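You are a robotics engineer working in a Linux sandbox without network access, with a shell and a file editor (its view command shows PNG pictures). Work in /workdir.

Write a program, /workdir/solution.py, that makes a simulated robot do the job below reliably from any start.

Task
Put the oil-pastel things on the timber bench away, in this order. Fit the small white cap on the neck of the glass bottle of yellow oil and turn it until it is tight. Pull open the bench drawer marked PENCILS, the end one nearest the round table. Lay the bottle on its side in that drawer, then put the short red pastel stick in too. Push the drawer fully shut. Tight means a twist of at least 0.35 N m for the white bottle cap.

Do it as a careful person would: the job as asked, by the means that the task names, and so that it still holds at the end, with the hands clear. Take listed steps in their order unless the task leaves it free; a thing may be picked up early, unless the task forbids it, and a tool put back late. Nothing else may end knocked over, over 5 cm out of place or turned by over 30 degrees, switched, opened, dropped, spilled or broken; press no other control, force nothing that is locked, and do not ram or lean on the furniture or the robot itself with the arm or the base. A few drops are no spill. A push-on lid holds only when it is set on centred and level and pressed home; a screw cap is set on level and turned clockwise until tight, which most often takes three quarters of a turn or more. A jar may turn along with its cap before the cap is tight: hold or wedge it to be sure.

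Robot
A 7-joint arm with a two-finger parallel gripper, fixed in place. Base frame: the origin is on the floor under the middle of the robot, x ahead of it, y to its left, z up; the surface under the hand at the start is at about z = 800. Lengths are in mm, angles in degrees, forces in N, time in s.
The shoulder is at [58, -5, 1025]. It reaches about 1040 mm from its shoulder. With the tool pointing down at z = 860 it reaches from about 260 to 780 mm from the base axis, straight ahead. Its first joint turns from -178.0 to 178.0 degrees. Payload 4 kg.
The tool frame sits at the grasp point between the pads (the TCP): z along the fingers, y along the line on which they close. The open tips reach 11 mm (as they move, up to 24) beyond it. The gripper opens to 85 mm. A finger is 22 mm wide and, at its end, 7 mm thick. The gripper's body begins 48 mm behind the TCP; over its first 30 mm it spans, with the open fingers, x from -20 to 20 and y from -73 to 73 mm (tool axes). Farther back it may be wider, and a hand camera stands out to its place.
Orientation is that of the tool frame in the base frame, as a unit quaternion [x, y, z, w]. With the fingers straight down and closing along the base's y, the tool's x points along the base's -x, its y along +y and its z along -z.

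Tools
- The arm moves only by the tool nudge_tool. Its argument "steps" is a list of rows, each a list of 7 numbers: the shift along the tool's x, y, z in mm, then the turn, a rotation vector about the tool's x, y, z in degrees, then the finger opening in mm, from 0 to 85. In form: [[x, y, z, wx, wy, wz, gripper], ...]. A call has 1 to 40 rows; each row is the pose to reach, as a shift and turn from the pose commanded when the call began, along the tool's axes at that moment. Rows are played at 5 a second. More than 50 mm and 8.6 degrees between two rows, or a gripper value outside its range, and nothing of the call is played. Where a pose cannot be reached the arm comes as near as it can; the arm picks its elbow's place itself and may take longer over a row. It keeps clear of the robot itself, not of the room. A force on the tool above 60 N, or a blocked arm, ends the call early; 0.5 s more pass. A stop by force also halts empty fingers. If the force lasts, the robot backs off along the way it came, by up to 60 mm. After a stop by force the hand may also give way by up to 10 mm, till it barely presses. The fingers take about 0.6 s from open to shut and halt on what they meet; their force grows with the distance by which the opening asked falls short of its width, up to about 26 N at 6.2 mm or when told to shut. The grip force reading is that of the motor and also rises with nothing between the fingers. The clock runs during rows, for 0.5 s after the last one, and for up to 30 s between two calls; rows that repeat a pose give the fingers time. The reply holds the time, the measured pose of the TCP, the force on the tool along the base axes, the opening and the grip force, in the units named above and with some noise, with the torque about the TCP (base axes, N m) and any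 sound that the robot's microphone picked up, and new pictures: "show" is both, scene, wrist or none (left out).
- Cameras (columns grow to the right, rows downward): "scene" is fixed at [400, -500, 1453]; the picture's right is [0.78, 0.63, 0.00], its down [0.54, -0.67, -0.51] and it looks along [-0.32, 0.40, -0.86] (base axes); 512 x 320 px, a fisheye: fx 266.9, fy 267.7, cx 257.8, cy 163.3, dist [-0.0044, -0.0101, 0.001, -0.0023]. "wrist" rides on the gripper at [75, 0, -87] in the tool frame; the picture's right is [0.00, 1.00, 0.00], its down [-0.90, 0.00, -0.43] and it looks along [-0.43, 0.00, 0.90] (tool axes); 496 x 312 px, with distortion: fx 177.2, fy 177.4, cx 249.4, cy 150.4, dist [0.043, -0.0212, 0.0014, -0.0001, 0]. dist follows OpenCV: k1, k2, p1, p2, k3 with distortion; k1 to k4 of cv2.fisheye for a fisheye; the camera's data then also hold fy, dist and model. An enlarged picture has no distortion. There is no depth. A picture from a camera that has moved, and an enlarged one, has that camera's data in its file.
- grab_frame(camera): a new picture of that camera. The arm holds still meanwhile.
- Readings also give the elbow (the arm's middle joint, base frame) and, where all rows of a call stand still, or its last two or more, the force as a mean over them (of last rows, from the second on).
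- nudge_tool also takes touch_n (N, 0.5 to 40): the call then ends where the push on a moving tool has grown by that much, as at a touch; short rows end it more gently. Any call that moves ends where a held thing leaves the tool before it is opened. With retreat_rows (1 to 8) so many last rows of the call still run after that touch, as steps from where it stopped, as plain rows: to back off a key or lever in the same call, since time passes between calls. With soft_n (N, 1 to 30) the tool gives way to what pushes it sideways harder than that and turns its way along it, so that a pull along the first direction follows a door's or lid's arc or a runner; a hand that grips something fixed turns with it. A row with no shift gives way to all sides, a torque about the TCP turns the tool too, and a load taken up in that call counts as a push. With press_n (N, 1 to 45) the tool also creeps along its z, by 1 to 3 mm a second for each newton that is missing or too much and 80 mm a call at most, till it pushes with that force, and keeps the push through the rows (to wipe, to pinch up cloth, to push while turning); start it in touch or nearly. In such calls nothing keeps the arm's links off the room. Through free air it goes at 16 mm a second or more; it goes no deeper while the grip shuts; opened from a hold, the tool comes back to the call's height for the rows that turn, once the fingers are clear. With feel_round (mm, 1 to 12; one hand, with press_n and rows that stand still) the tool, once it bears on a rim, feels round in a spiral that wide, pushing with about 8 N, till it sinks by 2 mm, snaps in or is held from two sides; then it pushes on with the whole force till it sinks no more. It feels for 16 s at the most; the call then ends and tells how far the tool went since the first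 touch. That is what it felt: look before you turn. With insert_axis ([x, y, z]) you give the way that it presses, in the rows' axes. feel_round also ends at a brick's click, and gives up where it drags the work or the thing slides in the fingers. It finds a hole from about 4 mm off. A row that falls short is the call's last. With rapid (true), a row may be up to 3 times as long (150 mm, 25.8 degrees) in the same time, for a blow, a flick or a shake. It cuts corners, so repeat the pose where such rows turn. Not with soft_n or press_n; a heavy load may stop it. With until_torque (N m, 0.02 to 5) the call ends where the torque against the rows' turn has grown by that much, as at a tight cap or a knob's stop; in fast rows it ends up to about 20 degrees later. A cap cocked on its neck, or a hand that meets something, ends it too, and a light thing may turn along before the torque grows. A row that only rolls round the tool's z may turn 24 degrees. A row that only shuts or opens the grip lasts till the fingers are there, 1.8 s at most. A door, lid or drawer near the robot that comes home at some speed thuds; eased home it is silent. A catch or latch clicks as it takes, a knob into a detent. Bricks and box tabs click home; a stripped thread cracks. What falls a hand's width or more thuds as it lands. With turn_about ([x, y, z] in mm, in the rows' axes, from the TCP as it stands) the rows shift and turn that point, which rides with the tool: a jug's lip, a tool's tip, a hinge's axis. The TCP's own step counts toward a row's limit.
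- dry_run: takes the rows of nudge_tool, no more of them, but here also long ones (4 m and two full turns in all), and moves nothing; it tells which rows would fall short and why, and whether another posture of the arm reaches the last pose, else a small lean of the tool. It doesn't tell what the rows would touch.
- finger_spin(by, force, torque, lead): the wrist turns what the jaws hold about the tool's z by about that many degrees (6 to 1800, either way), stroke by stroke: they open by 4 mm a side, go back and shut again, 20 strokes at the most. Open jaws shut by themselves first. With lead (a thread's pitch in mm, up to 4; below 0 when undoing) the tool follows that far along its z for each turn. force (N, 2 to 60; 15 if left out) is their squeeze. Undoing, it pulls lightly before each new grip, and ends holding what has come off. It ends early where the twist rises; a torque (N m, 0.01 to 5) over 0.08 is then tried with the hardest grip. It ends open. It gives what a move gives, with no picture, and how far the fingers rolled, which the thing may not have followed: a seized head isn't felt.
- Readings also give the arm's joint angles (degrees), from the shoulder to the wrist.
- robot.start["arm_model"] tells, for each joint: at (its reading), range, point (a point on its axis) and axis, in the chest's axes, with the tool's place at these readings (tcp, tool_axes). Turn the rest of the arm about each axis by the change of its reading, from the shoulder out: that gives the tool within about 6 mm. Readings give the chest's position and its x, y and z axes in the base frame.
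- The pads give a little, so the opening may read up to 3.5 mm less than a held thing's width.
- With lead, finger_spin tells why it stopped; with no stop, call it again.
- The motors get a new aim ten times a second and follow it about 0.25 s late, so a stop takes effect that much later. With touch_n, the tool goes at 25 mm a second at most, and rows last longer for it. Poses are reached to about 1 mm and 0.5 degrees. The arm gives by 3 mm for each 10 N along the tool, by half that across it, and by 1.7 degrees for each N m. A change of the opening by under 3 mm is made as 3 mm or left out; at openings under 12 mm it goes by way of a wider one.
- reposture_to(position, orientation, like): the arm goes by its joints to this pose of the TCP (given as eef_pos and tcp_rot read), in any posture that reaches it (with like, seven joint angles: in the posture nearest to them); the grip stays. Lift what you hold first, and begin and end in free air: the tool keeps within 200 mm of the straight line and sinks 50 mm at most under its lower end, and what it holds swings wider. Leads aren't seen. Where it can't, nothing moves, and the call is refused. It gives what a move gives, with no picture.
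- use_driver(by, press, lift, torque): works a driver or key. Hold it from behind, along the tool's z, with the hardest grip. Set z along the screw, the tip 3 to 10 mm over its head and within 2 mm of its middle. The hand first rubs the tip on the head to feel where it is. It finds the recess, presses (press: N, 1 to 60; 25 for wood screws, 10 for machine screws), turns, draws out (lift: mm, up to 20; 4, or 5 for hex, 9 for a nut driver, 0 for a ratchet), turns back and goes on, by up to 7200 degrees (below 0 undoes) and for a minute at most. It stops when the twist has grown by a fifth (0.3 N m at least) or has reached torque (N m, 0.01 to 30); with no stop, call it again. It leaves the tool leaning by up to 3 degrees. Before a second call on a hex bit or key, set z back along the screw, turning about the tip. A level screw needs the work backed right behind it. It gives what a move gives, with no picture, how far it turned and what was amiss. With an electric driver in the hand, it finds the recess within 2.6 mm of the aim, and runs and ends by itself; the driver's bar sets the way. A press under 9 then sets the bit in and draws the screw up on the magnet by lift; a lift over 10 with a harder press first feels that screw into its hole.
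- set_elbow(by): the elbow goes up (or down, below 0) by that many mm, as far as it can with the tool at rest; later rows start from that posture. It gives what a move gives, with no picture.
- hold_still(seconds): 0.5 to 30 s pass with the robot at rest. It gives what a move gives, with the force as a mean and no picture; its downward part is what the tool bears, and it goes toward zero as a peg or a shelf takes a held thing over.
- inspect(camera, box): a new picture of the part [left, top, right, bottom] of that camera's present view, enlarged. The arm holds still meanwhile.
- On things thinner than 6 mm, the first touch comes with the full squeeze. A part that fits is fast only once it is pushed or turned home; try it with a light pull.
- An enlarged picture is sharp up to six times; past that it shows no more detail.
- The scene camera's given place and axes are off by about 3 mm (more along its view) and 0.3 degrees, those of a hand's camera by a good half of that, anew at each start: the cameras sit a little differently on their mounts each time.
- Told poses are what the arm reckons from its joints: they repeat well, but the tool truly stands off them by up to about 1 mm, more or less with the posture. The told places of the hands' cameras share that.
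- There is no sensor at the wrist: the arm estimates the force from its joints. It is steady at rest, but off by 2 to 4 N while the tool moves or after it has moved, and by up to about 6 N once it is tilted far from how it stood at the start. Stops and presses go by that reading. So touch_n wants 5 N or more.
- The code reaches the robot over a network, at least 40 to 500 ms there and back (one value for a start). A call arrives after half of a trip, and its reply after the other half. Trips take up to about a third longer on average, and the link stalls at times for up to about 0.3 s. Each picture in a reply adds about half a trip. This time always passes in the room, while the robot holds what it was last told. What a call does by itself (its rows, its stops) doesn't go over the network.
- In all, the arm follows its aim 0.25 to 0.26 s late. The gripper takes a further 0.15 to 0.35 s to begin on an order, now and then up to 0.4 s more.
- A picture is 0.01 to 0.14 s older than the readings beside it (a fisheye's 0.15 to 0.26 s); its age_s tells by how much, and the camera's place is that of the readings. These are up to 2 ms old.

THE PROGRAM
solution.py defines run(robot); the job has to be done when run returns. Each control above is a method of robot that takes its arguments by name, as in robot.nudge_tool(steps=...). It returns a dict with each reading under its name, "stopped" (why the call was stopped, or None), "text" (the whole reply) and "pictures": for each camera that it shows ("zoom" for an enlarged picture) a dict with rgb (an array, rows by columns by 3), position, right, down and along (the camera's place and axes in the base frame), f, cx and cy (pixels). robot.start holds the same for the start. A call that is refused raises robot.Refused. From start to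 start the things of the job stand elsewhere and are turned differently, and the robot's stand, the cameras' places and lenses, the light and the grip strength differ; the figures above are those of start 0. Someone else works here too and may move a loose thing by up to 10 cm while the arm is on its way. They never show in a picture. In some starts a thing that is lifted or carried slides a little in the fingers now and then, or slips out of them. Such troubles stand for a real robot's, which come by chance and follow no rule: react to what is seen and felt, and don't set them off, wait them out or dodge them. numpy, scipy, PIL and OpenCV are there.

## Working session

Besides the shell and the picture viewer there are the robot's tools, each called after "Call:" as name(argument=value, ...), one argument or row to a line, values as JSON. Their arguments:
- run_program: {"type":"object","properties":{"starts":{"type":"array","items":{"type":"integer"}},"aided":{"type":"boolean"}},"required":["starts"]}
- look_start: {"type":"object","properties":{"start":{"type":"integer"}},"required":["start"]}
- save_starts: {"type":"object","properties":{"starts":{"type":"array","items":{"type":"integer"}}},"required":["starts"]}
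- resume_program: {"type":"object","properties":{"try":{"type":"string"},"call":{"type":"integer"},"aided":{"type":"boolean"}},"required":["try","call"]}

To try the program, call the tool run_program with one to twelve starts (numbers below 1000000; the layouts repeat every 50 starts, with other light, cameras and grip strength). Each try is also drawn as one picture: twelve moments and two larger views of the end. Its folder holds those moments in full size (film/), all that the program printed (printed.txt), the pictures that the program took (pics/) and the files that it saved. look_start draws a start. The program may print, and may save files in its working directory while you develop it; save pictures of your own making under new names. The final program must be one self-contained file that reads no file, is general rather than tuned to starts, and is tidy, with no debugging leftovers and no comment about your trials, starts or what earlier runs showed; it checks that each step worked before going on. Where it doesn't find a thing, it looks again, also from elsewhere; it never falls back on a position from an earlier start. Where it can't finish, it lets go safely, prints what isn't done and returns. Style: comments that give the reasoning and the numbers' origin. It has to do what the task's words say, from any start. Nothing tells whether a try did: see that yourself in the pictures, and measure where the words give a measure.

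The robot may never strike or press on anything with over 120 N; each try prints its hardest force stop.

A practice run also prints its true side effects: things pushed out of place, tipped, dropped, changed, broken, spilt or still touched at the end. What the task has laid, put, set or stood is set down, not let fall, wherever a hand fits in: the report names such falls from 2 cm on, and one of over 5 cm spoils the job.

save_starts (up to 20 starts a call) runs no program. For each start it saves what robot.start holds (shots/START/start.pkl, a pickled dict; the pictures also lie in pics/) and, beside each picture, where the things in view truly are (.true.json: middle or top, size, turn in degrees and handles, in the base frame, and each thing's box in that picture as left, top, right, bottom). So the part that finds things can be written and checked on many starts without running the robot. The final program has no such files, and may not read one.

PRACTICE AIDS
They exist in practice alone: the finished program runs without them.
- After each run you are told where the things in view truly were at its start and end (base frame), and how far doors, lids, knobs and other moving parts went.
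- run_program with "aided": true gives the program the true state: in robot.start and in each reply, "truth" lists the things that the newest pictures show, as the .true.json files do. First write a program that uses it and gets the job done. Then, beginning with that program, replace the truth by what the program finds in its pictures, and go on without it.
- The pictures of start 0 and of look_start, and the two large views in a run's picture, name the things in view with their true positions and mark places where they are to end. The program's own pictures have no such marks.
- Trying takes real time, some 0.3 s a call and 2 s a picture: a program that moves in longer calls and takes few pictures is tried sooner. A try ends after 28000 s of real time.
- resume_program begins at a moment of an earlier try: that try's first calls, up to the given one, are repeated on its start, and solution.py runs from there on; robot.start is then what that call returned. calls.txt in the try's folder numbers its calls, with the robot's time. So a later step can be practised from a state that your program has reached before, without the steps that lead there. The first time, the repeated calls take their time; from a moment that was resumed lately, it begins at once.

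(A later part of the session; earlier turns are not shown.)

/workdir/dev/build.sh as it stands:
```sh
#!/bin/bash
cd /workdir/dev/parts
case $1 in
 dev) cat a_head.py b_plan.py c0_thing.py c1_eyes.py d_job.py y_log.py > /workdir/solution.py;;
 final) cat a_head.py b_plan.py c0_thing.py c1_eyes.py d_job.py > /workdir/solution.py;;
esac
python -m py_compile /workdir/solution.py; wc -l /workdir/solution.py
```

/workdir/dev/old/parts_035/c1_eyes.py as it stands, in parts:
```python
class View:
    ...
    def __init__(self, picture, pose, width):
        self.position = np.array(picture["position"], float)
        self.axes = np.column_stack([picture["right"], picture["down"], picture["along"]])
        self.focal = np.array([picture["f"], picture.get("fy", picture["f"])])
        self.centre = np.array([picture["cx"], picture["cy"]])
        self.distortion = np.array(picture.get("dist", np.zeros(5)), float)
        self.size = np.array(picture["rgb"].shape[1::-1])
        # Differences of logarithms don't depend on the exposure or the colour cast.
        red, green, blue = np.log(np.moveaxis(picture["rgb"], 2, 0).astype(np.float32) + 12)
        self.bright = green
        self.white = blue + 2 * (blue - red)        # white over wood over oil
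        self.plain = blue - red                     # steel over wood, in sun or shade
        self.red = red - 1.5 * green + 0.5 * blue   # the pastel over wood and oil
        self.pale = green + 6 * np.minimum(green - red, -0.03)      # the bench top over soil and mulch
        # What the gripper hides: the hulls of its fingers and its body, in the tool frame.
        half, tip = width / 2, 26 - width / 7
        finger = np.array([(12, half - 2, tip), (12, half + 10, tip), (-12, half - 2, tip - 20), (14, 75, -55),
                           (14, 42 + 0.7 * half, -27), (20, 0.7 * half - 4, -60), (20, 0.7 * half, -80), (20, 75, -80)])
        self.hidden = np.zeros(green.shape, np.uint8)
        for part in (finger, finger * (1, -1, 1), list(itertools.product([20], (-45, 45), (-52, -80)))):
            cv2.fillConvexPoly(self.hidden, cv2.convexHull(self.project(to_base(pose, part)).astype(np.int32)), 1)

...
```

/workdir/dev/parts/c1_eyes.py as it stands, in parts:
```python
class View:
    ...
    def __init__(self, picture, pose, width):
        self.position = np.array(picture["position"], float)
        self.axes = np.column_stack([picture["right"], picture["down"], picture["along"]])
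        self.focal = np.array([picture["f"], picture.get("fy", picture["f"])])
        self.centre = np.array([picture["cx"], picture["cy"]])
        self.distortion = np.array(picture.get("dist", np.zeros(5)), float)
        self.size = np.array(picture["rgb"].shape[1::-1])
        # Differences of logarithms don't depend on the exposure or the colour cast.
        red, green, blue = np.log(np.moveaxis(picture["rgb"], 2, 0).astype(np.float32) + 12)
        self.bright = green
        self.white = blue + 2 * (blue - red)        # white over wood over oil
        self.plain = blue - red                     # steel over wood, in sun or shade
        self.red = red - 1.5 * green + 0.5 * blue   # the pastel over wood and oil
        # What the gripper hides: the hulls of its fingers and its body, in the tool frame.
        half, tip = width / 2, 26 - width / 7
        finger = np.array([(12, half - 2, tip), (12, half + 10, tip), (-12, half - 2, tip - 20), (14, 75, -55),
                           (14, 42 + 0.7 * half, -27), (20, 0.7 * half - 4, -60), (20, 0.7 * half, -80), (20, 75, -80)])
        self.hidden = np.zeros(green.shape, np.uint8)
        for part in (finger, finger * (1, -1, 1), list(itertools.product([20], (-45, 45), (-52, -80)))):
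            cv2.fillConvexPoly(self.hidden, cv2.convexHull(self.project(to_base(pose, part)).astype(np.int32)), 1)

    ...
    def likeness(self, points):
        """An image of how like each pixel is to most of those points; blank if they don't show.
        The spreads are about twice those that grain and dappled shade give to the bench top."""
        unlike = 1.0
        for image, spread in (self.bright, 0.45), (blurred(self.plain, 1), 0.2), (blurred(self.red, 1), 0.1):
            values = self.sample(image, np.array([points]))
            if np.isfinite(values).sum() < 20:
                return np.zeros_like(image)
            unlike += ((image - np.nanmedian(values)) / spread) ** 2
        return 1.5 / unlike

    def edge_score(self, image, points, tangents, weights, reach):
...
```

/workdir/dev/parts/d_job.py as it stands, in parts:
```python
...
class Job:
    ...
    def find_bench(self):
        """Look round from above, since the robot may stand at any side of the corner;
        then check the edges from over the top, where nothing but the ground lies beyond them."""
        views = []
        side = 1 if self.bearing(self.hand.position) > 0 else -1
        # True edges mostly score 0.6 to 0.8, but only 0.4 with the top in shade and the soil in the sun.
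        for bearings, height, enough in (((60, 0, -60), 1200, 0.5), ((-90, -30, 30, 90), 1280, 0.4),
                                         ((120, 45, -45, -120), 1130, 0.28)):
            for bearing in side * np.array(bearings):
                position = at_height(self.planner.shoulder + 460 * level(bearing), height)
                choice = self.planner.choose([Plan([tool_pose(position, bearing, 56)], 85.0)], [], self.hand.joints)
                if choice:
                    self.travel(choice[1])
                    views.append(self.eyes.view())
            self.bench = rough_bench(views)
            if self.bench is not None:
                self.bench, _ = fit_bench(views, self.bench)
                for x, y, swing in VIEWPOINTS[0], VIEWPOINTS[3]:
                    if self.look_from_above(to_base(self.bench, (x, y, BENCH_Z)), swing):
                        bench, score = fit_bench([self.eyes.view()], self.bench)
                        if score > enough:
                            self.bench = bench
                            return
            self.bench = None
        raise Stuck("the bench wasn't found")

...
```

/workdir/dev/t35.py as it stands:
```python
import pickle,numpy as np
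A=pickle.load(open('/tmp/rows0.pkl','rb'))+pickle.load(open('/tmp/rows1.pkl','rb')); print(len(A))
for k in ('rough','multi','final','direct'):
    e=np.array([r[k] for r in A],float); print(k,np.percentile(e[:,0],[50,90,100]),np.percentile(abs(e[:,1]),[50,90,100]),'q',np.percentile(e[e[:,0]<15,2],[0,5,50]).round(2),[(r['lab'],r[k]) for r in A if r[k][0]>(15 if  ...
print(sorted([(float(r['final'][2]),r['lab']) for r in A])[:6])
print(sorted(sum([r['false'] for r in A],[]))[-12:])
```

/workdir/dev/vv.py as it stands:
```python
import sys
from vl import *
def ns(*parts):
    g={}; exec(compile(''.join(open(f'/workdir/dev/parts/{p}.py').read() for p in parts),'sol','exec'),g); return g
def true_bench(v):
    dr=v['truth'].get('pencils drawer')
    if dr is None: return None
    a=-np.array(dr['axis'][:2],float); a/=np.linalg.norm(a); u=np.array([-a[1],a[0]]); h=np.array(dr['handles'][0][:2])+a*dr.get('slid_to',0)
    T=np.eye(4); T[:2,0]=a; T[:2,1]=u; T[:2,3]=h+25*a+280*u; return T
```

```bash
cd /workdir/dev; sed -n 401,760p parts/d_job.py
```

```text
        cap = self.things["cap"]
        plans = []
        for plan in self.moving_plans("cap"):
            *way, over, end, _, _ = plan.poses
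            grasp, (width, moved) = way[2], plan.note
            heading, pitch = heading_and_pitch(end)
            if width == 2 * CAP_RADIUS and pitch < 55:
                end = tool_pose(end[:3, 3] + 10 * UP, heading, pitch + 75)
                tipped = Thing("cap", to_base(end, to_local(grasp, cap.middle)), heading + 180, not cap.lying)
                # A lying cap is to be met from the side of its top, so that had best face the robot.
                cost = (40 * (grasp[:3, 2] @ level(cap.heading) > 0) if cap.lying
                        else 0.15 * abs(wrapped(heading - self.bearing(moved.middle))))
                poses = [*way, raised_to(end, over[2, 3] + 10), *self.way_out(end, 40)]
                plans.append(Plan(poses, plan.opening, plan.cost + cost, (width, tipped.resting_on(BENCH_Z))))
        return plans

    def cap_bottle(self):
        self.need("bottle", "cap", "pastel")
        if not self.well_placed(self.things["bottle"]):
            self.rearrange("bottle")
            return False
        fallen = self.things["cap"].fallen
        choice = self.choose(self.righting_plans() if fallen else self.capping_plans(), but="cap")
        if choice is None:
            self.rearrange("cap")
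            return False
        if fallen:
            self.move_on_bench(choice)
            self.setbacks += 1
            return False
        cap = self.pick("cap", choice, 2 * CAP_RADIUS)
        if not cap:
            return False
        held = to_local(self.hand.pose, cap.middle)
        self.hand.go(*choice[0].poses[3:6])
        if self.look_again("bottle", self.things["bottle"]) > 25 or not self.set_cap_on(held):
            self.let_go()
            self.things["cap"] = cap
            self.setbacks += 1
            return False
        self.run_cap_down(choice[0].note)
        # The torque is read to about 0.06 N m, so a close result is followed by another go.
        torque = 0.0
        for margin in (0.08, 0.06, 0.03, 0, 0, 0):
            torque = max(torque, self.tighten_cap())
            if torque >= TIGHT + margin:
                break
        else:
            raise Stuck("the cap didn't get tight")
        self.capped = True
        self.things["bottle"] = self.things["bottle"]._replace(capped=True).resting_on(BENCH_Z)
        self.hand.go(raised_to(self.hand.pose, CAP_CARRY_Z), self.hover(self.hand.pose))
        return True

    def set_cap_on(self, held):
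        """Lower the cap, which is held at that point of the tool frame, onto the neck; tells
        whether it went on.  Where it lands on the rim it is lifted and tried at the likeliest
        place that is left: sliding it about would tip the bottle."""
        upright = tool_pose(np.zeros(3), heading_of(self.hand.pose[:3, 0]), 90)
        bottle = self.things["bottle"]
        above = at_height(bottle.middle, BENCH_Z + BOTTLE_HEIGHT + CAP_HEIGHT / 2 + 12)
        self.hand.go(placed(upright, above - upright[:3, :3] @ held))
        places = disc(np.zeros(3), 6, 0.5)
        fits = 1 / (1 + np.exp(4 * (np.linalg.norm(places[:, None] - places, axis=-1) - NECK_PLAY)))
        chance = (1 + np.sum(places ** 2, axis=1) / 4) ** -2.5
        for _ in range(10):
            cap, mouth = self.eyes.cap_and_neck(Thing("cap", to_base(self.hand.pose, held)), bottle)
            if cap is None or mouth is None:
                break
            held = to_local(self.hand.pose, cap)
            on_rim = mouth + CAP_HEIGHT / 2 * UP - upright[:3, :3] @ held
            aim = placed(upright, on_rim + places[np.argmax(fits @ chance)])
            self.hand.settle(shifted(aim, 5 * UP))
            touched = self.hand.feel(shifted(aim, -24 * UP), speed=12)
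            landed = self.hand.position - on_rim
            if touched and landed[2] < -9:        # it sinks by 15 mm onto the thread
                self.hand.trail = []
                return True
            chance *= 1 - 0.9 * fits[np.argmin(np.linalg.norm(places - at_height(landed, 0), axis=1))]
            self.hand.go(raised_to(self.hand.pose, on_rim[2] + 9))
        return False

    def run_cap_down(self, stroke):
        """Turn the cap between the pads till it seats; the bottle then turns along."""
        left = RUN_DOWN_TURN
        while True:
            self.hand.press(RUN_DOWN_PRESS)
            self.hand.twist(min(stroke, left), 45, press_n=RUN_DOWN_PRESS)
            self.hand.press(1, rows=8)
            pose = self.hand.pose
            self.hand.grip(85)
            left -= stroke
            if left <= 0:
                return
            self.hand.twist(-stroke, 70)
            self.hand.settle(rolled(pose, -stroke))
            self.hand.grip(0)

    def tighten_cap(self):
        """Press the palm on the cap and turn; gives the torque that was reached."""
        pose = self.hand.pose
        on_cap = tool_pose(at_height(pose[:3, 3], BENCH_Z + CAPPED_HEIGHT - PALM), heading_of(pose[:3, 0]), 90)
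        self.hand.go(rolled(shifted(on_cap, 18 * UP), -65), speed=80)
        # The force readings have an offset, so the same steps are made in free air first.
        idle = np.mean([self.hand.turn_step(4) for _ in range(4)], axis=0)
        self.hand.settle(placed(self.hand.pose, on_cap[:3, 3] + 12 * UP))
        if not self.hand.feel(shifted(self.hand.pose, -22 * UP), speed=15):
            raise Stuck("the cap wasn't felt on the bottle")
        # The arm sags outward as it presses, which would lever the bottle onto its
        # rim.  Giving way by 0.4 mm a newton takes that push off again.
        load, given, torques = idle, np.zeros(3), []
        for force, angle in [(16, 0), (24, 0), (32, 0), (39, 0), (TIGHTEN_PRESS, 0)] + [(TIGHTEN_PRESS, 4)] * 9:
            way = 0.4 * at_height(load - idle, 0)
            load = self.hand.turn_step(angle, way, press_n=force)
            given += way
            torques.append(load[2] - idle[2])
        self.hand.turn_step(0, -given, rows=14, press_n=1)
        self.hand.go(placed(self.hand.pose, on_cap[:3, 3] + 30 * UP), speed=60)
        return np.mean(torques[-5:])

    # ---- steps 2 and 5: the drawer

    def handle_choice(self, now, then):
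        """A way to take the bar, between a finger above and one below it, and to
        slide the drawer from one opening to another."""
        out = -self.bench[:3, 0]
        grasps = []
        for pitch, swing, roll in itertools.product((20, 30, 40, 50, 60, 68), (0, -15, 15, -30, 30), (-90, 90)):
            grasp = tool_pose(self.handle(now), self.inward, pitch, roll)
            # The bar lies in the pads' plane however the hand swings about its closing line.
            # It is held 11 mm from the tips, which so stay clear of the drawer's front.
            grasp = backed(make_pose(grasp[:3, 3], grasp[:3, :3] @ turn("y", swing)), 11)
            grasps.append(Plan([grasp], HANDLE_OPENING, 0.12 * abs(swing) + 0.15 * abs(pitch - 35)))
        plans = [plan._replace(poses=self.way_in(plan.poses[0], 60)
                               + self.way_out(shifted(plan.poses[0], (then - now) * out), 60), note=then)
                 for plan in self.planner.sift(grasps, self.drawer_parts(now))]
        return self.choose(plans, drawer=False)

    def longest_pull(self):
        """How far the drawer can come out, clear of the robot's own plate, and be shut again."""
        edge = np.linspace((FRONT_X, DRAWER_Y - FRONT_HALF_WIDTH, 720), (FRONT_X, DRAWER_Y + FRONT_HALF_WIDTH, 720), 34)
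        for pull in np.arange(PULL[1], PULL[0] - 1, -10):
            if (PLATE(to_base(self.bench, edge - (pull, 0, 0))).min() > 18
                    and self.handle_choice(HALFWAY, pull) and self.handle_choice(pull + 5, HALFWAY)):
                return pull
        raise Stuck("there is no room to open the drawer")

    def see_handle(self):
        """Gives the handle's place, or None.  While the drawer is untouched this near
        look corrects the bench frame; later it tells how far the drawer is out."""
        seen = self.eyes.find_handle(self.bench, self.handle(self.pulled))
        if seen is not None and self.pulled == 0:
            self.bench = shifted(self.bench, at_height(seen - self.handle(0), 0))
        elif seen is not None:
            self.pulled = (self.handle(0) - seen) @ self.bench[:3, 0]
        return seen

    def take_handle(self, goal):
        """Grip the handle so as to slide the drawer to the goal or, where no one grip
        does for all the way, to halfway.  Gives that opening, or None if it didn't work."""
        choice = self.handle_choice(self.pulled, goal)
        if choice is None and abs(self.pulled - HALFWAY) > 30:
            choice = self.handle_choice(self.pulled, HALFWAY)
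        if choice is None:
            raise Stuck("the drawer's handle is out of reach")
        plan, posture = choice
        high, near, grasp = plan.poses[:3]
        expected = self.handle(self.pulled)
        self.travel(posture)
        self.hand.opening = HANDLE_OPENING
        self.hand.go(near)
        seen = self.see_handle()
        if seen is None and self.setbacks >= 2:
            # The sun may bleach the front from all sides.  The bar is then felt for where this bench has it.
            seen = expected
        if seen is not None and apart(seen, expected) < 30:
            grasp = shifted(grasp, seen - expected)
            self.hand.go(backed(grasp, 40))
            if not self.hand.feel(grasp, speed=25) and abs(self.hand.grip(0) - HANDLE_WIDTH) < 5:
                return plan.note
            self.hand.grip(HANDLE_OPENING)
        self.hand.go(near, high)
        self.setbacks += 1
        return None

    def slide_drawer(self, goal):
        """Slide the drawer toward an opening, and look where it ends; tells whether it came up against a stop."""
        stop = self.take_handle(goal)
        if stop is None:
            return False
        inward, begin = self.bench[:3, 0], self.hand.pose
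        end = shifted(begin, (self.pulled - stop) * inward)
        # The hand gives way to the runners.  The last bit home is eased, until the stop is felt.
        self.hand.move(end if stop > 0 else shifted(end, -15 * inward), speed=100, soft_n=10)
        home = stop == 0 and self.hand.feel(shifted(end, 25 * inward), force=12, speed=5)
        self.pulled += (begin[:3, 3] - self.hand.position) @ inward
        self.hand.grip(HANDLE_OPENING)
        _, near, high = self.way_out(self.hand.pose, 60)
        self.hand.go(near)
        self.see_handle()
        self.hand.go(high)
        return home

    def open_drawer(self):
        pull = self.longest_pull()
        self.slide_drawer(pull)
        return self.pulled > pull - 15

    def shut_drawer(self):
        # Two looks at the handle from different sides may differ by some 6 mm.
        return self.slide_drawer(0.0) and self.pulled < 8

    # ---- steps 3 and 4: into the drawer

    def drawer_spots(self, margin, count=9):
        """Points on the floor of the drawer's open part."""
        front, side = FRONT_X + FRONT_THICKNESS - self.pulled, DRAWER_HALF_WIDTH - margin
        grid = itertools.product(np.linspace(front + margin, -margin, count),
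                                 DRAWER_Y + np.linspace(-side, side, count + 2), [DRAWER_FLOOR_Z])
        return to_base(self.bench, list(grid))

    def stays_where_it_fell(self, name, choice):
        """What has slipped into the drawer is taken again and put in its place, unless the hand can't get at it."""
        return not self.things[name].on_top and (choice is None or self.setbacks > 2)

    def laying_poses(self, lean):
        """Tool poses that have the bottle lying in the drawer, if the fingers lean that much toward its foot."""
        walls = self.obstacles("bottle")
        found = []
        for spot, swing in itertools.product(self.drawer_spots(48), range(0, 360, 30)):
            heading = self.inward + swing
            middle = spot + BOTTLE_RADIUS * UP
            # Balls for its foot, shoulder and cap; the rims at both ends stand out of theirs.
            heights = np.array([BOTTLE_RADIUS, 107, CAPPED_HEIGHT - CAP_RADIUS])
            axis = middle + np.outer(heights - BOTTLE_GRIP_HEIGHT, level(heading))
            gaps = distance_from(walls, axis) - (BOTTLE_RADIUS + 6, BOTTLE_RADIUS, CAP_RADIUS + 7)
            if gaps.min() > 10:
                # Along the drawer it doesn't roll when that is shut; at one side it leaves room for the pastel.
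                # Room beyond its foot is for the case that it slides in the fingers on the way.
                aside = abs(to_local(self.bench, middle)[1] - DRAWER_Y)
                spare = distance_from(walls, axis[0] - 35 * level(heading)) - BOTTLE_RADIUS
                cost = (0.1 * abs(wrapped(swing, 180)) + 0.15 * max(0, 65 - aside)
                        + 0.5 * max(0, 25 - gaps.min()) + 0.25 * max(0, 8 - spare))
                pose = backed(tool_pose(middle, heading, 90 + lean), 3)
                found.append(Plan([pose, raised_to(pose, BOTTLE_CARRY_Z)], 85.0, cost, heading))
        return self.planner.sift(found, walls)

    def bottle_plans(self):
        plans, lays = [], {}
        for grasp in self.grasps("bottle"):
            begin = grasp.poses[0]
            heading, pitch = heading_and_pitch(begin)
            tip = 0 if self.things["bottle"].lying else 90
            if pitch not in lays:
                lays[pitch] = self.laying_poses(pitch + tip - 90)[:30]
            for lay in lays[pitch]:
                end, over = lay.poses
                lifted = raised_to(begin, BOTTLE_CARRY_Z)
                short = wrapped(lay.note - heading)
                for change in (short, short - np.copysign(360, short)):
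                    if abs(change) < 215:
                        turning = [tool_pose(lifted[:3, 3] + part * (over[:3, 3] - lifted[:3, 3]),
                                             heading + part ** 2 * change, pitch + tip * np.sin(np.pi / 2 * part))
                                   for part in (0.25, 0.5, 0.75)]
                        high = self.hover(tool_pose(over[:3, 3], lay.note, 90))       # from here all of it shows
                        poses = self.way_in(begin, STANDOFF["bottle"]) + [lifted, *turning, over, end, over, high]
                        plans.append(Plan(poses, 85.0, grasp.cost + lay.cost + 0.02 * abs(change), lay.note))
        return plans

    def lay_bottle(self):
        """It is in once it has borne on the drawer's floor, still held at its full width."""
        self.need("bottle")
        choice = self.choose(self.bottle_plans(), but="bottle")
        if self.stays_where_it_fell("bottle", choice):
            return True
        if choice is None:
            self.rearrange("bottle")
            return False
        bottle = self.pick("bottle", choice, 2 * BOTTLE_RADIUS)
        if not bottle:
            return False
        *way, end, over, high = choice[0].poses[4:]
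        gripped = self.hand.pose
        for poses, speed in ([raised_to(gripped, BOTTLE_CARRY_Z)], 100), (way, 200):
            self.hand.go(*poses, speed=speed, within=8)
            # Held far above its centre of mass it would swing down, or its foot would meet the drawer's rim.
            if not bottle.lying and self.eyes.sag(bottle, gripped) > 10:
                raise Slipped()
        if self.hand.feel(shifted(end, 35 * UP), force=12, speed=25):
            raise Slipped()
        self.set_down(end, 85)
        heading = choice[0].note
        middle = backed(end, -3)[:3, 3] + (CAPPED_HEIGHT / 2 - BOTTLE_GRIP_HEIGHT) * level(heading)
        laid = Thing("bottle", middle, heading, lying=True, capped=True)
        self.hand.go(over, high)
        # It may roll a little, and the pastel is to go beside it.
        self.things["bottle"] = self.eyes.find_again(laid) or laid
        return True

    def pastel_plans(self):
        pastel = self.things["pastel"]
        obstacles = self.obstacles("pastel")
        plans = []
        for pitch in (90, 75, 60):
            ends = []
            for spot, heading in itertools.product(self.drawer_spots(38), self.inward + np.arange(0, 360, 30)):
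                lying = pastel._replace(middle=spot + PASTEL_WIDTH / 2 * UP, heading=heading)
                gap = distance_from(obstacles, np.linspace(*lying.ends(), 5)).min()
                if gap > 20:
                    pose = pinch_pose(lying, heading, pitch)
                    ends.append(Plan([pose, raised_to(pose, 870)], 36.0, 0.2 * max(0, 60 - gap), lying))
            ends = self.planner.sift(ends, obstacles)
            for heading, end in itertools.product((pastel.heading, pastel.heading + 180), ends[:130]):
                grasp = pinch_pose(pastel, heading, pitch)
                over = raised_to(end.poses[0], 870)
                poses = [*self.way_in(grasp, STANDOFF["pastel"]), raised_to(grasp, 860),
                         over, end.poses[0], over, self.hover(over)]
                change = abs(wrapped(end.note.heading - heading))
                plans.append(Plan(poses, 36.0, end.cost + 0.2 * (90 - pitch) + 0.02 * change, end.note))
        return plans

    def put_pastel(self):
        self.need("pastel")
        choice = self.choose(self.pastel_plans(), but="pastel")
        if self.stays_where_it_fell("pastel", choice):
            return True
        if choice is None:
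            self.rearrange("pastel")
            return False
        if not self.pick("pastel", choice, PASTEL_WIDTH):
            return False
        *way, end, over, high = choice[0].poses[3:]
        self.hand.go(*way, shifted(end, 15 * UP))
        self.set_down(end, 30)
        self.hand.go(shifted(end, 70 * UP))
        self.things["pastel"] = choice[0].note
        seen = self.look_again("pastel", choice[0].note) < 60
        self.hand.go(over, high)
        self.setbacks += not seen
        return seen


def run(robot):
    job = Job(robot)
    steps = [("capping the bottle", job.cap_bottle), ("opening the drawer", job.open_drawer),
             ("laying the bottle in the drawer", job.lay_bottle), ("putting the pastel in", job.put_pastel),
             ("shutting the drawer", job.shut_drawer)]
    try:
        job.find_bench()
        while steps:
            job.repeat(steps[0][1])
            steps.pop(0)
    except (Stuck, robot.Refused) as trouble:
        print(f"Stopped: {trouble}. Not done: {', '.join(name for name, _ in steps)}.")
        try:
            job.let_go()
        except (Stuck, Slipped, robot.Refused):
            print("The hand couldn't be taken clear.")
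```

```bash
cd /workdir/dev; cat t6.py | head -60; nproc; time (python t34.py 0 & python t34.py 1; wait); python t35.py
```

```text
from vv import *
g=ns('a_head','b_plan','c0_thing','c1_eyes'); globals().update({k:v for k,v in g.items() if not k.startswith('__')})
def V(v): return View(v['pic'],v['pose'],v['width'])
def draw(w,rgb,pts,tan):
    im=cv2.resize(rgb,None,fx=2,fy=2,interpolation=cv2.INTER_CUBIC)
    a=w.project(pts)*2+0.5; b=w.project(pts+1.0*unit(np.cross(tan,pts-w.position)))*2+0.5
    for p,q in zip(a,b):
        cv2.circle(im,tuple(np.round(p).astype(int)),1,(255,0,0),-1); cv2.circle(im,tuple(np.round(q).astype(int)),0,(0,0,255),-1)
    return im
RUNS=[d.split('/')[-1] for d in sorted(glob.glob('/workdir/runs/015_*')+glob.glob('/workdir/runs/02[45]_*'))]
NAMES = {"bottle": "linseed oil bottle", "cap": "white bottle cap", "pastel": "dark red pastel"}
def true_thing(v,name):
    t=v['truth'].get(NAMES[name]); capped=v['capped']
    if t is None: return None
    c=np.array(t['centre'],float)
    if name=='pastel': return Thing(name,c,t['yaw']+90,True)
    if name=='bottle' and t['tilt']>60:
        k=np.array(v['truth'][NAMES['cap']]['centre'])-c; h=heading_of(k)
        return Thing(name,c+2*level(h),h,True,capped)
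    if name=='bottle': return Thing(name,at_height(c,800+(147 if capped else 143)/2),capped=capped)
    return Thing(name,c)
2
85
rough [30.   44.66 54.  ] [ 0.2  6.  12. ] q [1. 1. 1.] []
multi [ 3.3   6.42 54.3 ] [0.2 0.4 3.7] q [0.31 0.41 0.66] [('027:134:009', (15.3, -0.2, np.float64(0.26))), ('030:162:008', (54.3, -3.7, np.float64(0.14)))]
final [3.3  5.56 9.2 ] [0.2 0.4 1.3] q [0.25 0.57 0.77] []
direct [ 3.3   5.78 52.9 ] [0.2 0.4 1.3] q [0.47 0.57 0.73] [('030:162:008', (52.9, -0.2, np.float64(0.15))), ('036:179:009', (19.8, 0.2, np.float64(0.08)))]
[(0.25, '030:162:008'), (0.3, '036:179:009'), (0.5, '031:8:011'), (0.5, '036:188:008'), (0.56, '030:165:008'), (0.61, '030:157:011')]
[0.28, 0.29, 0.3, 0.3, 0.32, 0.33, 0.33, 0.35, 0.39, 0.41, 0.45, 0.52]
real	0m45.620s
user	1m27.188s
sys	0m0.224s
```

```bash
cd /workdir/dev; cp parts/c1_eyes.py /tmp/c1_like.py
python - <<'E'
s=open('/workdir/dev/parts/c1_eyes.py').read()
s=s.replace("        self.white = blue","        self.pale = green + 6 * np.minimum(green - red, -0.03)\n        self.white = blue",1)
s=s.replace("        return 1.5 / unlike\n","        import os\n        return 1.5 / unlike + float(os.environ.get('W',0)) * self.pale\n",1)
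open('/workdir/dev/parts/c1_eyes.py','w').write(s)
E
for W in 0.25 0.5 1.0; do export W; (python t34.py 0 & python t34.py 1; wait); echo W=$W; python t35.py; done; cp /tmp/c1_like.py parts/c1_eyes.py
```

```text
W=0.25
85
rough [30.   44.66 54.  ] [ 0.2  6.  12. ] q [1. 1. 1.] []
multi [ 3.1   6.42 42.5 ] [0.2 0.4 1.3] q [0.28 0.42 0.69] [('030:162:008', (42.5, 0.2, np.float64(0.13)))]
final [ 3.    5.42 53.1 ] [0.  0.4 2.1] q [0.42 0.66 0.8 ] [('036:188:008', (53.1, -2.1, np.float64(0.48)))]
direct [ 3.2   5.78 53.1 ] [0.2 0.4 6. ] q [0.49 0.6  0.75] [('030:162:008', (45.2, -6.0, np.float64(0.26))), ('032:12:009', (45.4, -0.4, np.float64(0.1))), ('036:188:008', (53.1, -2.1, np.float64(0.48)))]
[(0.42, '030:162:008'), (0.48, '036:188:008'), (0.51, '036:179:009'), (0.61, '031:2:009'), (0.64, '030:165:008'), (0.66, '031:8:011')]
[0.26, 0.27, 0.28, 0.29, 0.29, 0.29, 0.3, 0.31, 0.35, 0.38, 0.42, 0.53]
W=0.5
85
rough [30.   44.66 54.  ] [ 0.2  6.  12. ] q [1. 1. 1.] []
multi [ 3.    6.62 48.2 ] [0.2  0.52 4.1 ] q [0.2  0.49 0.71] [('030:162:008', (44.4, 0.6, np.float64(0.13))), ('034:12:009', (48.2, -3.9, np.float64(0.14))), ('032:12:009', (47.9, -4.1, np.float64(0.15)))]
final [ 3.   5.3 53.1] [0.  0.4 2.1] q [0.62 0.69 0.82] [('036:188:008', (53.1, -2.1, np.float64(0.51)))]
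direct [ 3.    5.78 54.1 ] [0.2 0.4 4.7] q [0.55 0.61 0.77] [('034:12:009', (40.2, -3.4, np.float64(0.31))), ('032:12:009', (44.8, -4.7, np.float64(0.25))), ('036:188:008', (54.1, -2.4, np.float64(0.52)))]
[(0.51, '036:188:008'), (0.62, '030:162:008'), (0.62, '036:179:009'), (0.65, '031:2:009'), (0.68, '029:152:009'), (0.69, '027:126:009')]
[0.26, 0.26, 0.28, 0.29, 0.29, 0.31, 0.31, 0.35, 0.36, 0.45, 0.46, 0.58]
W=1.0
85
rough [30.   44.66 54.  ] [ 0.2  6.  12. ] q [1. 1. 1.] []
multi [ 3.    9.48 48.2 ] [0.2 0.6 4.1] q [0.24 0.5  0.74] [('030:162:008', (17.5, -1.9, np.float64(0.19))), ('034:12:009', (48.2, -3.9, np.float64(0.16))), ('029:139:008', (25.0, 0.0, np.float64(0.31))), ('030:139:008', (23.5, -0.2, np.float64(0.29))), ('032:12:009', (47.9, -4.1, np.float64(0.17))), ('036:188:008', (46.7, -0.9, np.float64(0.45)))]
final [ 3.1   5.74 54.  ] [0.  0.4 2.4] q [0.65 0.71 0.85] [('030:157:011', (30.5, 0.0, np.float64(0.71))), ('036:188:008', (54.0, -2.4, np.float64(0.62)))]
direct [ 3.3  6.  54.1] [0.2 0.4 3.4] q [0.56 0.65 0.8 ] [('034:12:009', (40.2, -3.4, np.float64(0.35))), ('032:12:009', (39.4, -3.4, np.float64(0.31))), ('036:188:008', (54.1, -2.4, np.float64(0.57)))]
[(0.62, '036:188:008'), (0.65, '031:2:009'), (0.69, '029:157:009'), (0.7, '036:179:009'), (0.71, '026:126:009'), (0.71, '027:126:009')]
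[0.33, 0.33, 0.35, 0.38, 0.38, 0.38, 0.41, 0.44, 0.46, 0.48, 0.54, 0.6]
```

```bash
cd /workdir/dev; python - <<'E'
p='/workdir/dev/parts/d_job.py'
s=open(p).read()
old='''        # True edges mostly score 0.6 to 0.8, but only 0.4 with the top in shade and the soil in the sun.
        for bearings, height, enough in (((60, 0, -60), 1200, 0.5), ((-90, -30, 30, 90), 1280, 0.4),
                                         ((120, 45, -45, -120), 1130, 0.28)):'''
new='''        # True edges mostly score 0.6 to 0.8, but only 0.3 where a shadow splits the top or the ground has its
        # colour.  A low score is believed only after a look from more sides.
        for bearings, height, enough in (((60, 0, -60), 1200, 0.45), ((-90, -30, 30, 90), 1280, 0.3),
                                         ((120, 45, -45, -120), 1130, 0.15)):'''
assert old in s
open(p,'w').write(s.replace(old,new))
E
./build.sh dev; cp -r parts old/parts_037
```

```text
1693 /workdir/solution.py
```

Call:
run_program(
  starts=[162,179,188,157,201,202,203,204,205,206,207,208],
)

```text
start 162: the program ran to its end; ended at 317 s after 162 calls; force stops 0; side effects: none; picture: runs/037_start162/film.png
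truly, at the start (base frame, mm): linseed oil bottle middle [618.0, 584.0, 871.0], turned -130.0 degrees; pencils drawer middle [728.0, 329.0, 670.0], slid to 0.0 (shut 0.0, open 340.0); dark red pastel middle [602.0, 222.0, 806.0], turned 54.0 degrees
truly, at the end (base frame, mm): pencils drawer middle [728.0, 329.0, 670.0], slid to -0.0 (shut 0.0, open 340.0)
truly, parts that move: pencils drawer slides from 0 (shut) to 340 (open) mm: 0 at the start, 0 to 299.4 on the way, -0 at the end; rags drawer slides from 0 (shut) to 340 (open) mm: 0 at the start, 0 to 0 on the way, 0 at the end

start 179: the program ran to its end; ended at 355 s after 182 calls; force stops 0; side effects: none; picture: runs/037_start179/film.png
truly, at the start (base frame, mm): linseed oil bottle middle [397.0, -839.0, 871.0], turned -91.0 degrees; pencils drawer middle [318.0, -647.0, 670.0], slid to 0.0 (shut 0.0, open 340.0); dark red pastel middle [244.0, -805.0, 806.0], turned -22.0 degrees
truly, at the end (base frame, mm): pencils drawer middle [318.0, -647.0, 670.0], slid to -0.0 (shut 0.0, open 340.0)
truly, parts that move: pencils drawer slides from 0 (shut) to 340 (open) mm: 0 at the start, 0 to 297.2 on the way, -0 at the end; rags drawer slides from 0 (shut) to 340 (open) mm: 0 at the start, 0 to 0 on the way, 0 at the end; easel board turns from 0 (shut) to 65 (open) degrees: -0 at the start, -0 to -0 on the way, -0 at the end

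start 188: the program ran to its end; ended at 429 s after 300 calls; force stops 0; side effects: none; picture: runs/037_start188/film.png
truly, at the start (base frame, mm): linseed oil bottle middle [751.0, -21.0, 871.0], turned -141.0 degrees; pencils drawer middle [753.0, 121.0, 670.0], slid to 0.0 (shut 0.0, open 340.0); dark red pastel middle [856.0, 228.0, 806.0], turned 102.0 degrees
truly, at the end (base frame, mm): pencils drawer middle [753.0, 121.0, 670.0], slid to 0.0 (shut 0.0, open 340.0)
truly, parts that move: pencils drawer slides from 0 (shut) to 340 (open) mm: 0 at the start, 0 to 297 on the way, 0 at the end; rags drawer slides from 0 (shut) to 340 (open) mm: 0 at the start, 0 to 0 on the way, 0 at the end; easel board turns from 0 (shut) to 65 (open) degrees: -0 at the start, -0 to -0 on the way, -0 at the end
!! again cap [835.5 301.  811.8] None
!! pick failed cap 96
!! again cap [836.2 301.  812.5] None
!! pick failed cap 143

start 157: the program ran to its end; ended at 320 s after 176 calls; force stops 0; side effects: none; picture: runs/037_start157/film.png
truly, at the start (base frame, mm): linseed oil bottle middle [584.0, 517.0, 871.0], turned -109.0 degrees; pencils drawer middle [747.0, 317.0, 670.0], slid to 0.0 (shut 0.0, open 340.0); dark red pastel middle [686.0, 70.0, 806.0], turned -69.0 degrees
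truly, at the end (base frame, mm): pencils drawer middle [747.0, 317.0, 670.0], slid to 0.0 (shut 0.0, open 340.0)
truly, parts that move: pencils drawer slides from 0 (shut) to 340 (open) mm: 0 at the start, 0 to 299.6 on the way, 0 at the end; rags drawer slides from 0 (shut) to 340 (open) mm: 0 at the start, 0 to 0 on the way, 0 at the end

start 201: the program ran to its end; ended at 370 s after 193 calls; force stops 0; side effects: none; picture: runs/037_start201/film.png
truly, at the start (base frame, mm): linseed oil bottle middle [665.0, -269.0, 871.0], turned -164.0 degrees; pencils drawer middle [682.0, -304.0, 670.0], slid to 0.0 (shut 0.0, open 340.0); dark red pastel middle [801.0, -351.0, 806.0], turned 90.0 degrees
truly, at the end (base frame, mm): pencils drawer middle [682.0, -304.0, 670.0], slid to -0.0 (shut 0.0, open 340.0)
truly, parts that move: pencils drawer slides from 0 (shut) to 340 (open) mm: 0 at the start, 0 to 298.5 on the way, -0 at the end; rags drawer slides from 0 (shut) to 340 (open) mm: 0 at the start, 0 to 0 on the way, 0 at the end
!! torque 0.17

start 202: the program ran to its end; ended at 382 s after 220 calls; force stops 0; side effects: none; picture: runs/037_start202/film.png
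truly, at the start (base frame, mm): linseed oil bottle middle [526.0, -724.0, 871.0], turned 31.0 degrees; pencils drawer middle [317.0, -647.0, 670.0], slid to 0.0 (shut 0.0, open 340.0); dark red pastel middle [213.0, -792.0, 806.0], turned -115.0 degrees
truly, at the end (base frame, mm): pencils drawer middle [317.0, -647.0, 670.0], slid to -0.0 (shut 0.0, open 340.0)
truly, parts that move: pencils drawer slides from 0 (shut) to 340 (open) mm: 0 at the start, 0 to 298.6 on the way, -0 at the end; rags drawer slides from 0 (shut) to 340 (open) mm: 0 at the start, 0 to 0 on the way, 0 at the end; easel board turns from 0 (shut) to 65 (open) degrees: -0 at the start, -0 to -0 on the way, -0 at the end
!! sag 32.0 [ 262.  -605.   874.2]
!! let go 138

start 203: the program ran to its end; ended at 338 s after 181 calls; force stops 0; side effects: none; picture: runs/037_start203/film.png
truly, at the start (base frame, mm): linseed oil bottle middle [646.0, 342.0, 871.0], turned 49.0 degrees; pencils drawer middle [799.0, 329.0, 670.0], slid to 0.0 (shut 0.0, open 340.0); dark red pastel middle [868.0, 47.0, 806.0], turned -39.0 degrees
truly, at the end (base frame, mm): pencils drawer middle [799.0, 329.0, 670.0], slid to -0.0 (shut 0.0, open 340.0)
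truly, parts that move: pencils drawer slides from 0 (shut) to 340 (open) mm: 0 at the start, 0 to 298.4 on the way, -0 at the end; rags drawer slides from 0 (shut) to 340 (open) mm: 0 at the start, 0 to 0 on the way, 0 at the end

start 204: the program ran to its end; ended at 336 s after 189 calls; force stops 0; side effects: none; picture: runs/037_start204/film.png
truly, at the start (base frame, mm): linseed oil bottle middle [554.0, -647.0, 871.0], turned -47.0 degrees; pencils drawer middle [617.0, -447.0, 670.0], slid to 0.0 (shut 0.0, open 340.0); dark red pastel middle [695.0, -315.0, 806.0], turned 164.0 degrees
truly, at the end (base frame, mm): pencils drawer middle [617.0, -447.0, 670.0], slid to 0.0 (shut 0.0, open 340.0)
truly, parts that move: pencils drawer slides from 0 (shut) to 340 (open) mm: 0 at the start, 0 to 297.6 on the way, 0 at the end; rags drawer slides from 0 (shut) to 340 (open) mm: 0 at the start, 0 to 0 on the way, 0 at the end; easel board turns from 0 (shut) to 65 (open) degrees: -0 at the start, -0 to -0 on the way, -0 at the end

start 205: the program ran to its end; ended at 334 s after 170 calls; force stops 0; side effects: none; picture: runs/037_start205/film.png
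truly, at the start (base frame, mm): linseed oil bottle middle [789.0, 367.0, 871.0], turned -77.0 degrees; pencils drawer middle [747.0, 317.0, 670.0], slid to 0.0 (shut 0.0, open 340.0); dark red pastel middle [652.0, 419.0, 806.0], turned 62.0 degrees
truly, at the end (base frame, mm): pencils drawer middle [747.0, 317.0, 670.0], slid to -0.0 (shut 0.0, open 340.0)
truly, parts that move: pencils drawer slides from 0 (shut) to 340 (open) mm: 0 at the start, 0 to 298.6 on the way, -0 at the end; rags drawer slides from 0 (shut) to 340 (open) mm: 0 at the start, 0 to 0 on the way, 0 at the end; stamps drawer slides from 0 (shut) to 340 (open) mm: 0 at the start, 0 to 0 on the way, 0 at the end

start 206: the program ran to its end; ended at 362 s after 190 calls; force stops 0; side effects: none; picture: runs/037_start206/film.png
truly, at the start (base frame, mm): linseed oil bottle middle [760.0, 264.0, 871.0], turned 33.0 degrees; pencils drawer middle [753.0, 121.0, 670.0], slid to 0.0 (shut 0.0, open 340.0); dark red pastel middle [762.0, 90.0, 806.0], turned -106.0 degrees; raw linen canvas middle [654.0, -230.0, 809.0], turned -133.0 degrees; rags drawer middle [509.0, -123.0, 670.0], slid to 0.0 (shut 0.0, open 340.0)
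truly, at the end (base frame, mm): pencils drawer middle [753.0, 121.0, 670.0], slid to 0.0 (shut 0.0, open 340.0)
truly, parts that move: pencils drawer slides from 0 (shut) to 340 (open) mm: 0 at the start, 0 to 297.4 on the way, 0 at the end; rags drawer slides from 0 (shut) to 340 (open) mm: 0 at the start, 0 to 0 on the way, 0 at the end

start 207: the program ran to its end; ended at 355 s after 172 calls; force stops 0; side effects: none; picture: runs/037_start207/film.png
truly, at the start (base frame, mm): linseed oil bottle middle [584.0, 517.0, 871.0], turned -109.0 degrees; pencils drawer middle [747.0, 317.0, 670.0], slid to 0.0 (shut 0.0, open 340.0); dark red pastel middle [686.0, 70.0, 806.0], turned -69.0 degrees
truly, at the end (base frame, mm): pencils drawer middle [747.0, 317.0, 670.0], slid to 0.0 (shut 0.0, open 340.0)
truly, parts that move: pencils drawer slides from 0 (shut) to 340 (open) mm: 0 at the start, 0 to 298 on the way, 0 at the end; rags drawer slides from 0 (shut) to 340 (open) mm: 0 at the start, 0 to 0 on the way, 0 at the end

start 208: the program ran to its end; ended at 335 s after 181 calls; force stops 0; side effects: none; picture: runs/037_start208/film.png
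truly, at the start (base frame, mm): linseed oil bottle middle [205.0, 895.0, 871.0], turned -85.0 degrees; pencils drawer middle [233.0, 697.0, 670.0], slid to 0.0 (shut 0.0, open 340.0); dark red pastel middle [94.0, 725.0, 806.0], turned 30.0 degrees; white bottle cap middle [50.0, 630.0, 811.0], turned 0.0 degrees
truly, at the end (base frame, mm): pencils drawer middle [233.0, 697.0, 670.0], slid to -0.0 (shut 0.0, open 340.0)
truly, parts that move: pencils drawer slides from 0 (shut) to 340 (open) mm: 0 at the start, 0 to 278 on the way, -0 at the end; rags drawer slides from 0 (shut) to 340 (open) mm: 0 at the start, 0 to 0 on the way, 0 at the end
!! torque 0.33
```

```bash
cd /workdir/runs; head -c 7000 037_start188/log.txt; echo; for s in 201 208 202; do echo == $s; grep -n -i "torque\|sag\|let go" 037_start$s/log.txt; done; for d in 037_*; do echo $d $(grep -i "torque" $d/log.txt | tr '\n' ' '); done
```

```text
1 t8 reposture<travel<travel<find_bench p [290.1, 398.5, 1199.7] F [-1.1, 0.5, -2.7] M [0.22, -0.39, -0.11] w 85.1 0.1 j [52, -3, -7, 91, -1, 58, 1] 
2 PIC view<find_bench
3 t12 reposture<travel<travel<find_bench p [520.1, -0.8, 1200.0] F [-0.6, -0.3, -1.2] M [0.05, -0.17, 0.07] w 85.1 0.1 j [1, -4, 2, 92, 0, 58, 0] 
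4 PIC view<find_bench
5 t15 reposture<travel<travel<find_bench p [289.7, -398.4, 1199.6] F [0.9, 0.2, -0.6] M [-0.11, 0.18, -0.12] w 85.1 0.1 j [-60, -4, 1, 92, -1, 58, 1] 
6 PIC view<find_bench
  BENCH [819.2 465.9] -44.8 0.64
7 t20 reposture<travel<travel<look_from_above<find_bench p [607.6, 67.4, 1166.2] F [-0.5, -0.7, -1.4] M [0.02, -0.15, -0.03] w 85.1 0.0 j [5, 10, -2, 81, 1, 57, 0] 
8 PIC view<find_bench
  BENCH [820.2 464.8] -45.0 0.5
9 t21 reposture<travel<travel<look_from_above<need<cap_bottle p [607.4, 67.2, 1166.6] F [-0.7, -0.5, -1.5] M [-0.01, -0.16, -0.03] w 85.1 0.0 j [5, 10, -2, 81, 1, 57, 0] 
10 PIC view<need<cap_bottle
11 PIC zoom<close_look<find<need<cap_bottle
  LOOK bottle [755.3 -18.3 870.8] 0  score 0.72 change 1.9 
12 PIC zoom<close_look<find<need<cap_bottle
  LOOK cap [742.6  -9.8 817. ] 326 lying score 0.35 change inf 
13 PIC zoom<close_look<find<need<cap_bottle
  LOOK cap [870.4 289.7 817. ] 134 lying score 0.39 change inf 
14 PIC zoom<close_look<find<need<cap_bottle
  LOOK pastel [858.3 231.7 806. ] 10 lying score 0.70 change 5.1 
15 t27 reposture<travel<travel<look_from_above<need<cap_bottle p [780.0, -77.3, 1166.2] F [-0.7, -0.1, -2.1] M [0.15, -0.34, 0.07] w 85.1 0.1 j [-13, 45, 6, 25, -25, 86, 38] 
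16 PIC view<need<cap_bottle
17 PIC zoom<close_look<find<need<cap_bottle
  LOOK cap [873.2 271.7 811.2] 0  score 0.25 change 4.9 
18 PIC zoom<close_look<find<need<cap_bottle
  LOOK cap [876.2 275.2 817. ] 225 lying score 0.29 change inf 
19 PIC zoom<close_look<find<need<cap_bottle
  LOOK cap [838.  354.4 812. ] 0  score 0.22 change 27.2 
20 t34 reposture<travel<travel<look_from_above<need<cap_bottle p [417.2, 89.9, 1166.3] F [0.3, 0.1, -1.0] M [-0.04, -0.1, -0.04] w 85.1 0.1 j [46, -8, 8, 100, 30, 74, -66] 
21 PIC view<need<cap_bottle
22 PIC zoom<close_look<find<need<cap_bottle
  LOOK cap [852.1 -50.2 817. ] 196 lying score 0.39 change inf 
23 PIC zoom<close_look<find<need<cap_bottle
  LOOK cap [757.6  -6.5 817. ] 106 lying score 0.24 change inf 
24 PIC zoom<close_look<find<need<cap_bottle
  LOOK cap [751.  -26.6 817. ] 192 lying score 0.27 change inf 
25 t39 reposture<travel<travel<look_from_above<need<cap_bottle p [638.4, 346.3, 1166.7] F [0.3, 0.6, -1.8] M [-0.08, -0.25, -0.03] w 85.1 0.1 j [45, 43, 6, 29, 23, 92, -57] 
26 PIC view<need<cap_bottle
27 PIC zoom<close_look<find<need<cap_bottle
  LOOK cap [739.2 -31.9 817. ] 188 lying score 0.32 change inf 
28 PIC zoom<close_look<find<need<cap_bottle
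  LOOK cap [ 561.6 -217.   817. ] 49 lying score 0.23 change inf 
29 PIC zoom<close_look<find<need<cap_bottle
  LOOK cap [770.5 -23.7 810. ] 0  score 0.23 change 4.6 
30 t46 reposture<travel<travel<look_from_above<need<cap_bottle p [668.0, -79.2, 1166.6] F [-0.6, 1.9, -2.0] M [-0.1, -0.22, -0.17] w 85.1 0.1 j [-20, 29, 2, 55, -28, 80, 60] 
31 PIC view<need<cap_bottle
32 PIC zoom<close_look<find<need<cap_bottle
  LOOK cap [871.7 279.2 817. ] 307 lying score 0.20 change inf 
33 PIC zoom<close_look<find<need<cap_bottle
  LOOK cap [ 553.4 -220.5  817. ] 137 lying score 0.40 change inf 
34 PIC zoom<close_look<find<need<cap_bottle
  LOOK cap [ 538.2 -237.2  817. ] 136 lying score 0.38 change inf 
35 t51 reposture<travel<travel<look_from_above<need<cap_bottle p [607.0, 66.2, 1166.9] F [-0.8, -0.4, -1.1] M [0.02, -0.19, 0.04] w 85.1 0.1 j [7, 10, 1, 81, -1, 57, 1] 
36 PIC zoom<need<cap_bottle
37 PIC zoom<need<cap_bottle
38 PIC zoom<need<cap_bottle
39 PIC zoom<close_look<find<need<cap_bottle
  LOOK cap [868.8 288.2 817. ] 134 lying score 0.39 change inf 
40 PIC zoom<need<cap_bottle
41 PIC zoom<close_look<find<need<cap_bottle
  LOOK cap [838.5 301.7 811.2] 0  score 0.50 change 0.4 
42 PIC zoom<close_look<find<need<cap_bottle
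  LOOK cap [864.7 284.6 817. ] 135 lying score 0.39 change inf 
43 PIC zoom<close_look<find<need<cap_bottle
  LOOK cap [838.2 302.  810.5] 0  score 0.47 change 31.7 
44 PIC zoom<need<cap_bottle
45 PIC zoom<close_look<find<need<cap_bottle
  LOOK cap [871.5 290.3 817. ] 136 lying score 0.38 change inf 
46 t57 reposture<travel<travel<look_from_above<need<cap_bottle p [780.3, -77.5, 1166.6] F [-0.1, -0.5, -1.2] M [0.05, -0.15, 0.04] w 85.1 0.1 j [-13, 45, 5, 24, -24, 86, 38] 
47 PIC zoom<need<cap_bottle
48 PIC zoom<need<cap_bottle
49 PIC zoom<need<cap_bottle
50 PIC zoom<need<cap_bottle
51 PIC zoom<close_look<find<need<cap_bottle
  LOOK cap [876.3 274.  817. ] 222 lying score 0.33 change inf 
52 PIC zoom<need<cap_bottle
53 t65 reposture<travel<travel<look_from_above<need<cap_bottle p [417.3, 90.3, 1166.4] F [1.0, 0.0, -1.3] M [-0.06, 0.05, 0.06] w 85.1 0.1 j [46, -8, 9, 100, 29, 74, -66] 
54 PIC zoom<need<cap_bottle
55 PIC zoom<need<cap_bottle
56 PIC zoom<need<cap_bottle
57 PIC zoom<need<cap_bottle
58 PIC zoom<need<cap_bottle
59 t70 reposture<travel<travel<look_from_above<need<cap_bottle p [639.1, 346.0, 1166.3] F [1.4, 0.0, -1.0] M [0.0, 0.07, -0.03] w 85.1 0.0 j [45, 43, 6, 29, 23, 92, -56] 
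60 PIC zoom<need<cap_bottle
61 PIC zoom<need<cap_bottle
62 PIC zoom<close_look<find<need<cap_bottle
  LOOK cap [839.2 299.7 810.8] 0  score 0.53 change 0.2 
63 PIC zoom<need<cap_bottle
64 PIC zoom<need<cap_bottle
65 PIC zoom<need<cap_bottle
66 t77 reposture<travel<travel<pick<move_on_bench<rearrange<cap_bottle p [709.5, 65.9, 1019.8] F [0.1, -1.0, -1.9] M [-0.06, 0.18, 0.14] w 85.1 0.1 j [31, 51, -1, 68, 69, 82, -118] 
67 t78 grip<pick<move_on_bench<rearrange<cap_bottle p [709.5, 66.0, 1019.9] F [0.1, -1.1, -1.6] M [0.01, 0.2, 0.15] w 85.1 0.0 j [31, 51, -1, 68, 69, 82, -118] mean force: [0.14, -1.02, -1.82]
68 PIC zoom<close_look<find_again<look_again<pick<move_on_bench<rearrange<cap_bottle
  LOOK bottle [754.5 -19.8 872. ] 0  score 0.71 change 2.1 
69 t80 go<pick<move_on_bench<rearrange<cap_bottle p [709.8, 63.4, 876.7] F [-0.4, -2.9, -1.5] M [0.04, 0.07, 0.25] w 85.1 0.1 j [32, 64, 1, 71, 72, 77, -133] 
70 PIC zoom<close_look<find_again<look_again<pick<move_on_bench<rearrange<cap_bottle
  LOOK bottle [754.3 -19.3 873.2] 0  score 0.66 change 1.4 
71 t81 go<pick<move_on_bench<rearrange<cap_bottle p [708.1, 65.1, 879.3] F [-0.3, -3.1, -1.4] M [0.09, 0.11, 0.27] w 85.1 0.1 j [32, 63, 0, 71, 71, 77, -132] 
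72 t82 go<pick<move_on_bench<rearrange<cap_bottle p [729.1, 27.3, 861.2] F [0.6, -2.7, -1.5] M [0.02, 0.08, 0.17] w 85.1 0.0 j [29, 65, 2, 70, 73, 73, -133] 
73 PIC zoom<close_look<find_again<look_again<pick<move_on_bench<rearrange<cap_bottle
  LOOK bottle [754. -19. 873.] 0  score 0.63 change 0.4 
74 t85 feel<pick<move_on_bench<rearrange<cap_bottle p [752.9, -16.4, 840.6] F [-0.3, -2.2, -0.6] M [0.15, 0.08, 0.22] w 85.1 0.1 j [25, 67, 4, 70, 76, 68, -133] 
75 t86 go<settle<pick<move_on_bench<rearrange<cap_bottle p [753.1, -17.3, 840.5] F 
== 201
113:!! torque 0.17
137:  TORQUE 0.46
171:148 PIC view<sag<lay_bottle
172:  SAG -0.0 [ 567.6 -297.2  876.2]
177:153 PIC view<sag<lay_bottle
178:  SAG -2.0 [ 567.6 -297.2  876.2]
== 208
95:!! torque 0.33
120:  TORQUE 0.44
155:135 PIC view<sag<lay_bottle
156:  SAG -0.0 [222.8 605.5 874.2]
161:140 PIC view<sag<lay_bottle
162:  SAG -0.0 [222.8 605.5 874.2]
== 202
119:  TORQUE 0.51
152:130 PIC view<sag<lay_bottle
153:!! sag 32.0 [ 262.  -605.   874.2]
162:!! let go 138
187:157 PIC view<sag<lay_bottle
188:  SAG -0.0 [ 262.  -606.2  874. ]
193:162 PIC view<sag<lay_bottle
194:  SAG -0.0 [ 262.  -606.2  874. ]
037_start157 TORQUE 0.45
037_start162 TORQUE 0.45
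037_start179 TORQUE 0.51
037_start188 TORQUE 0.43
037_start201 !! torque 0.17 TORQUE 0.46
037_start202 TORQUE 0.51
037_start203 TORQUE 0.41 TORQUE 0.48
037_start204 TORQUE 0.43 TORQUE 0.43
037_start205 TORQUE 0.52
037_start206 TORQUE 0.4 TORQUE 0.53
037_start207 TORQUE 0.49
037_start208 !! torque 0.33 TORQUE 0.44
```

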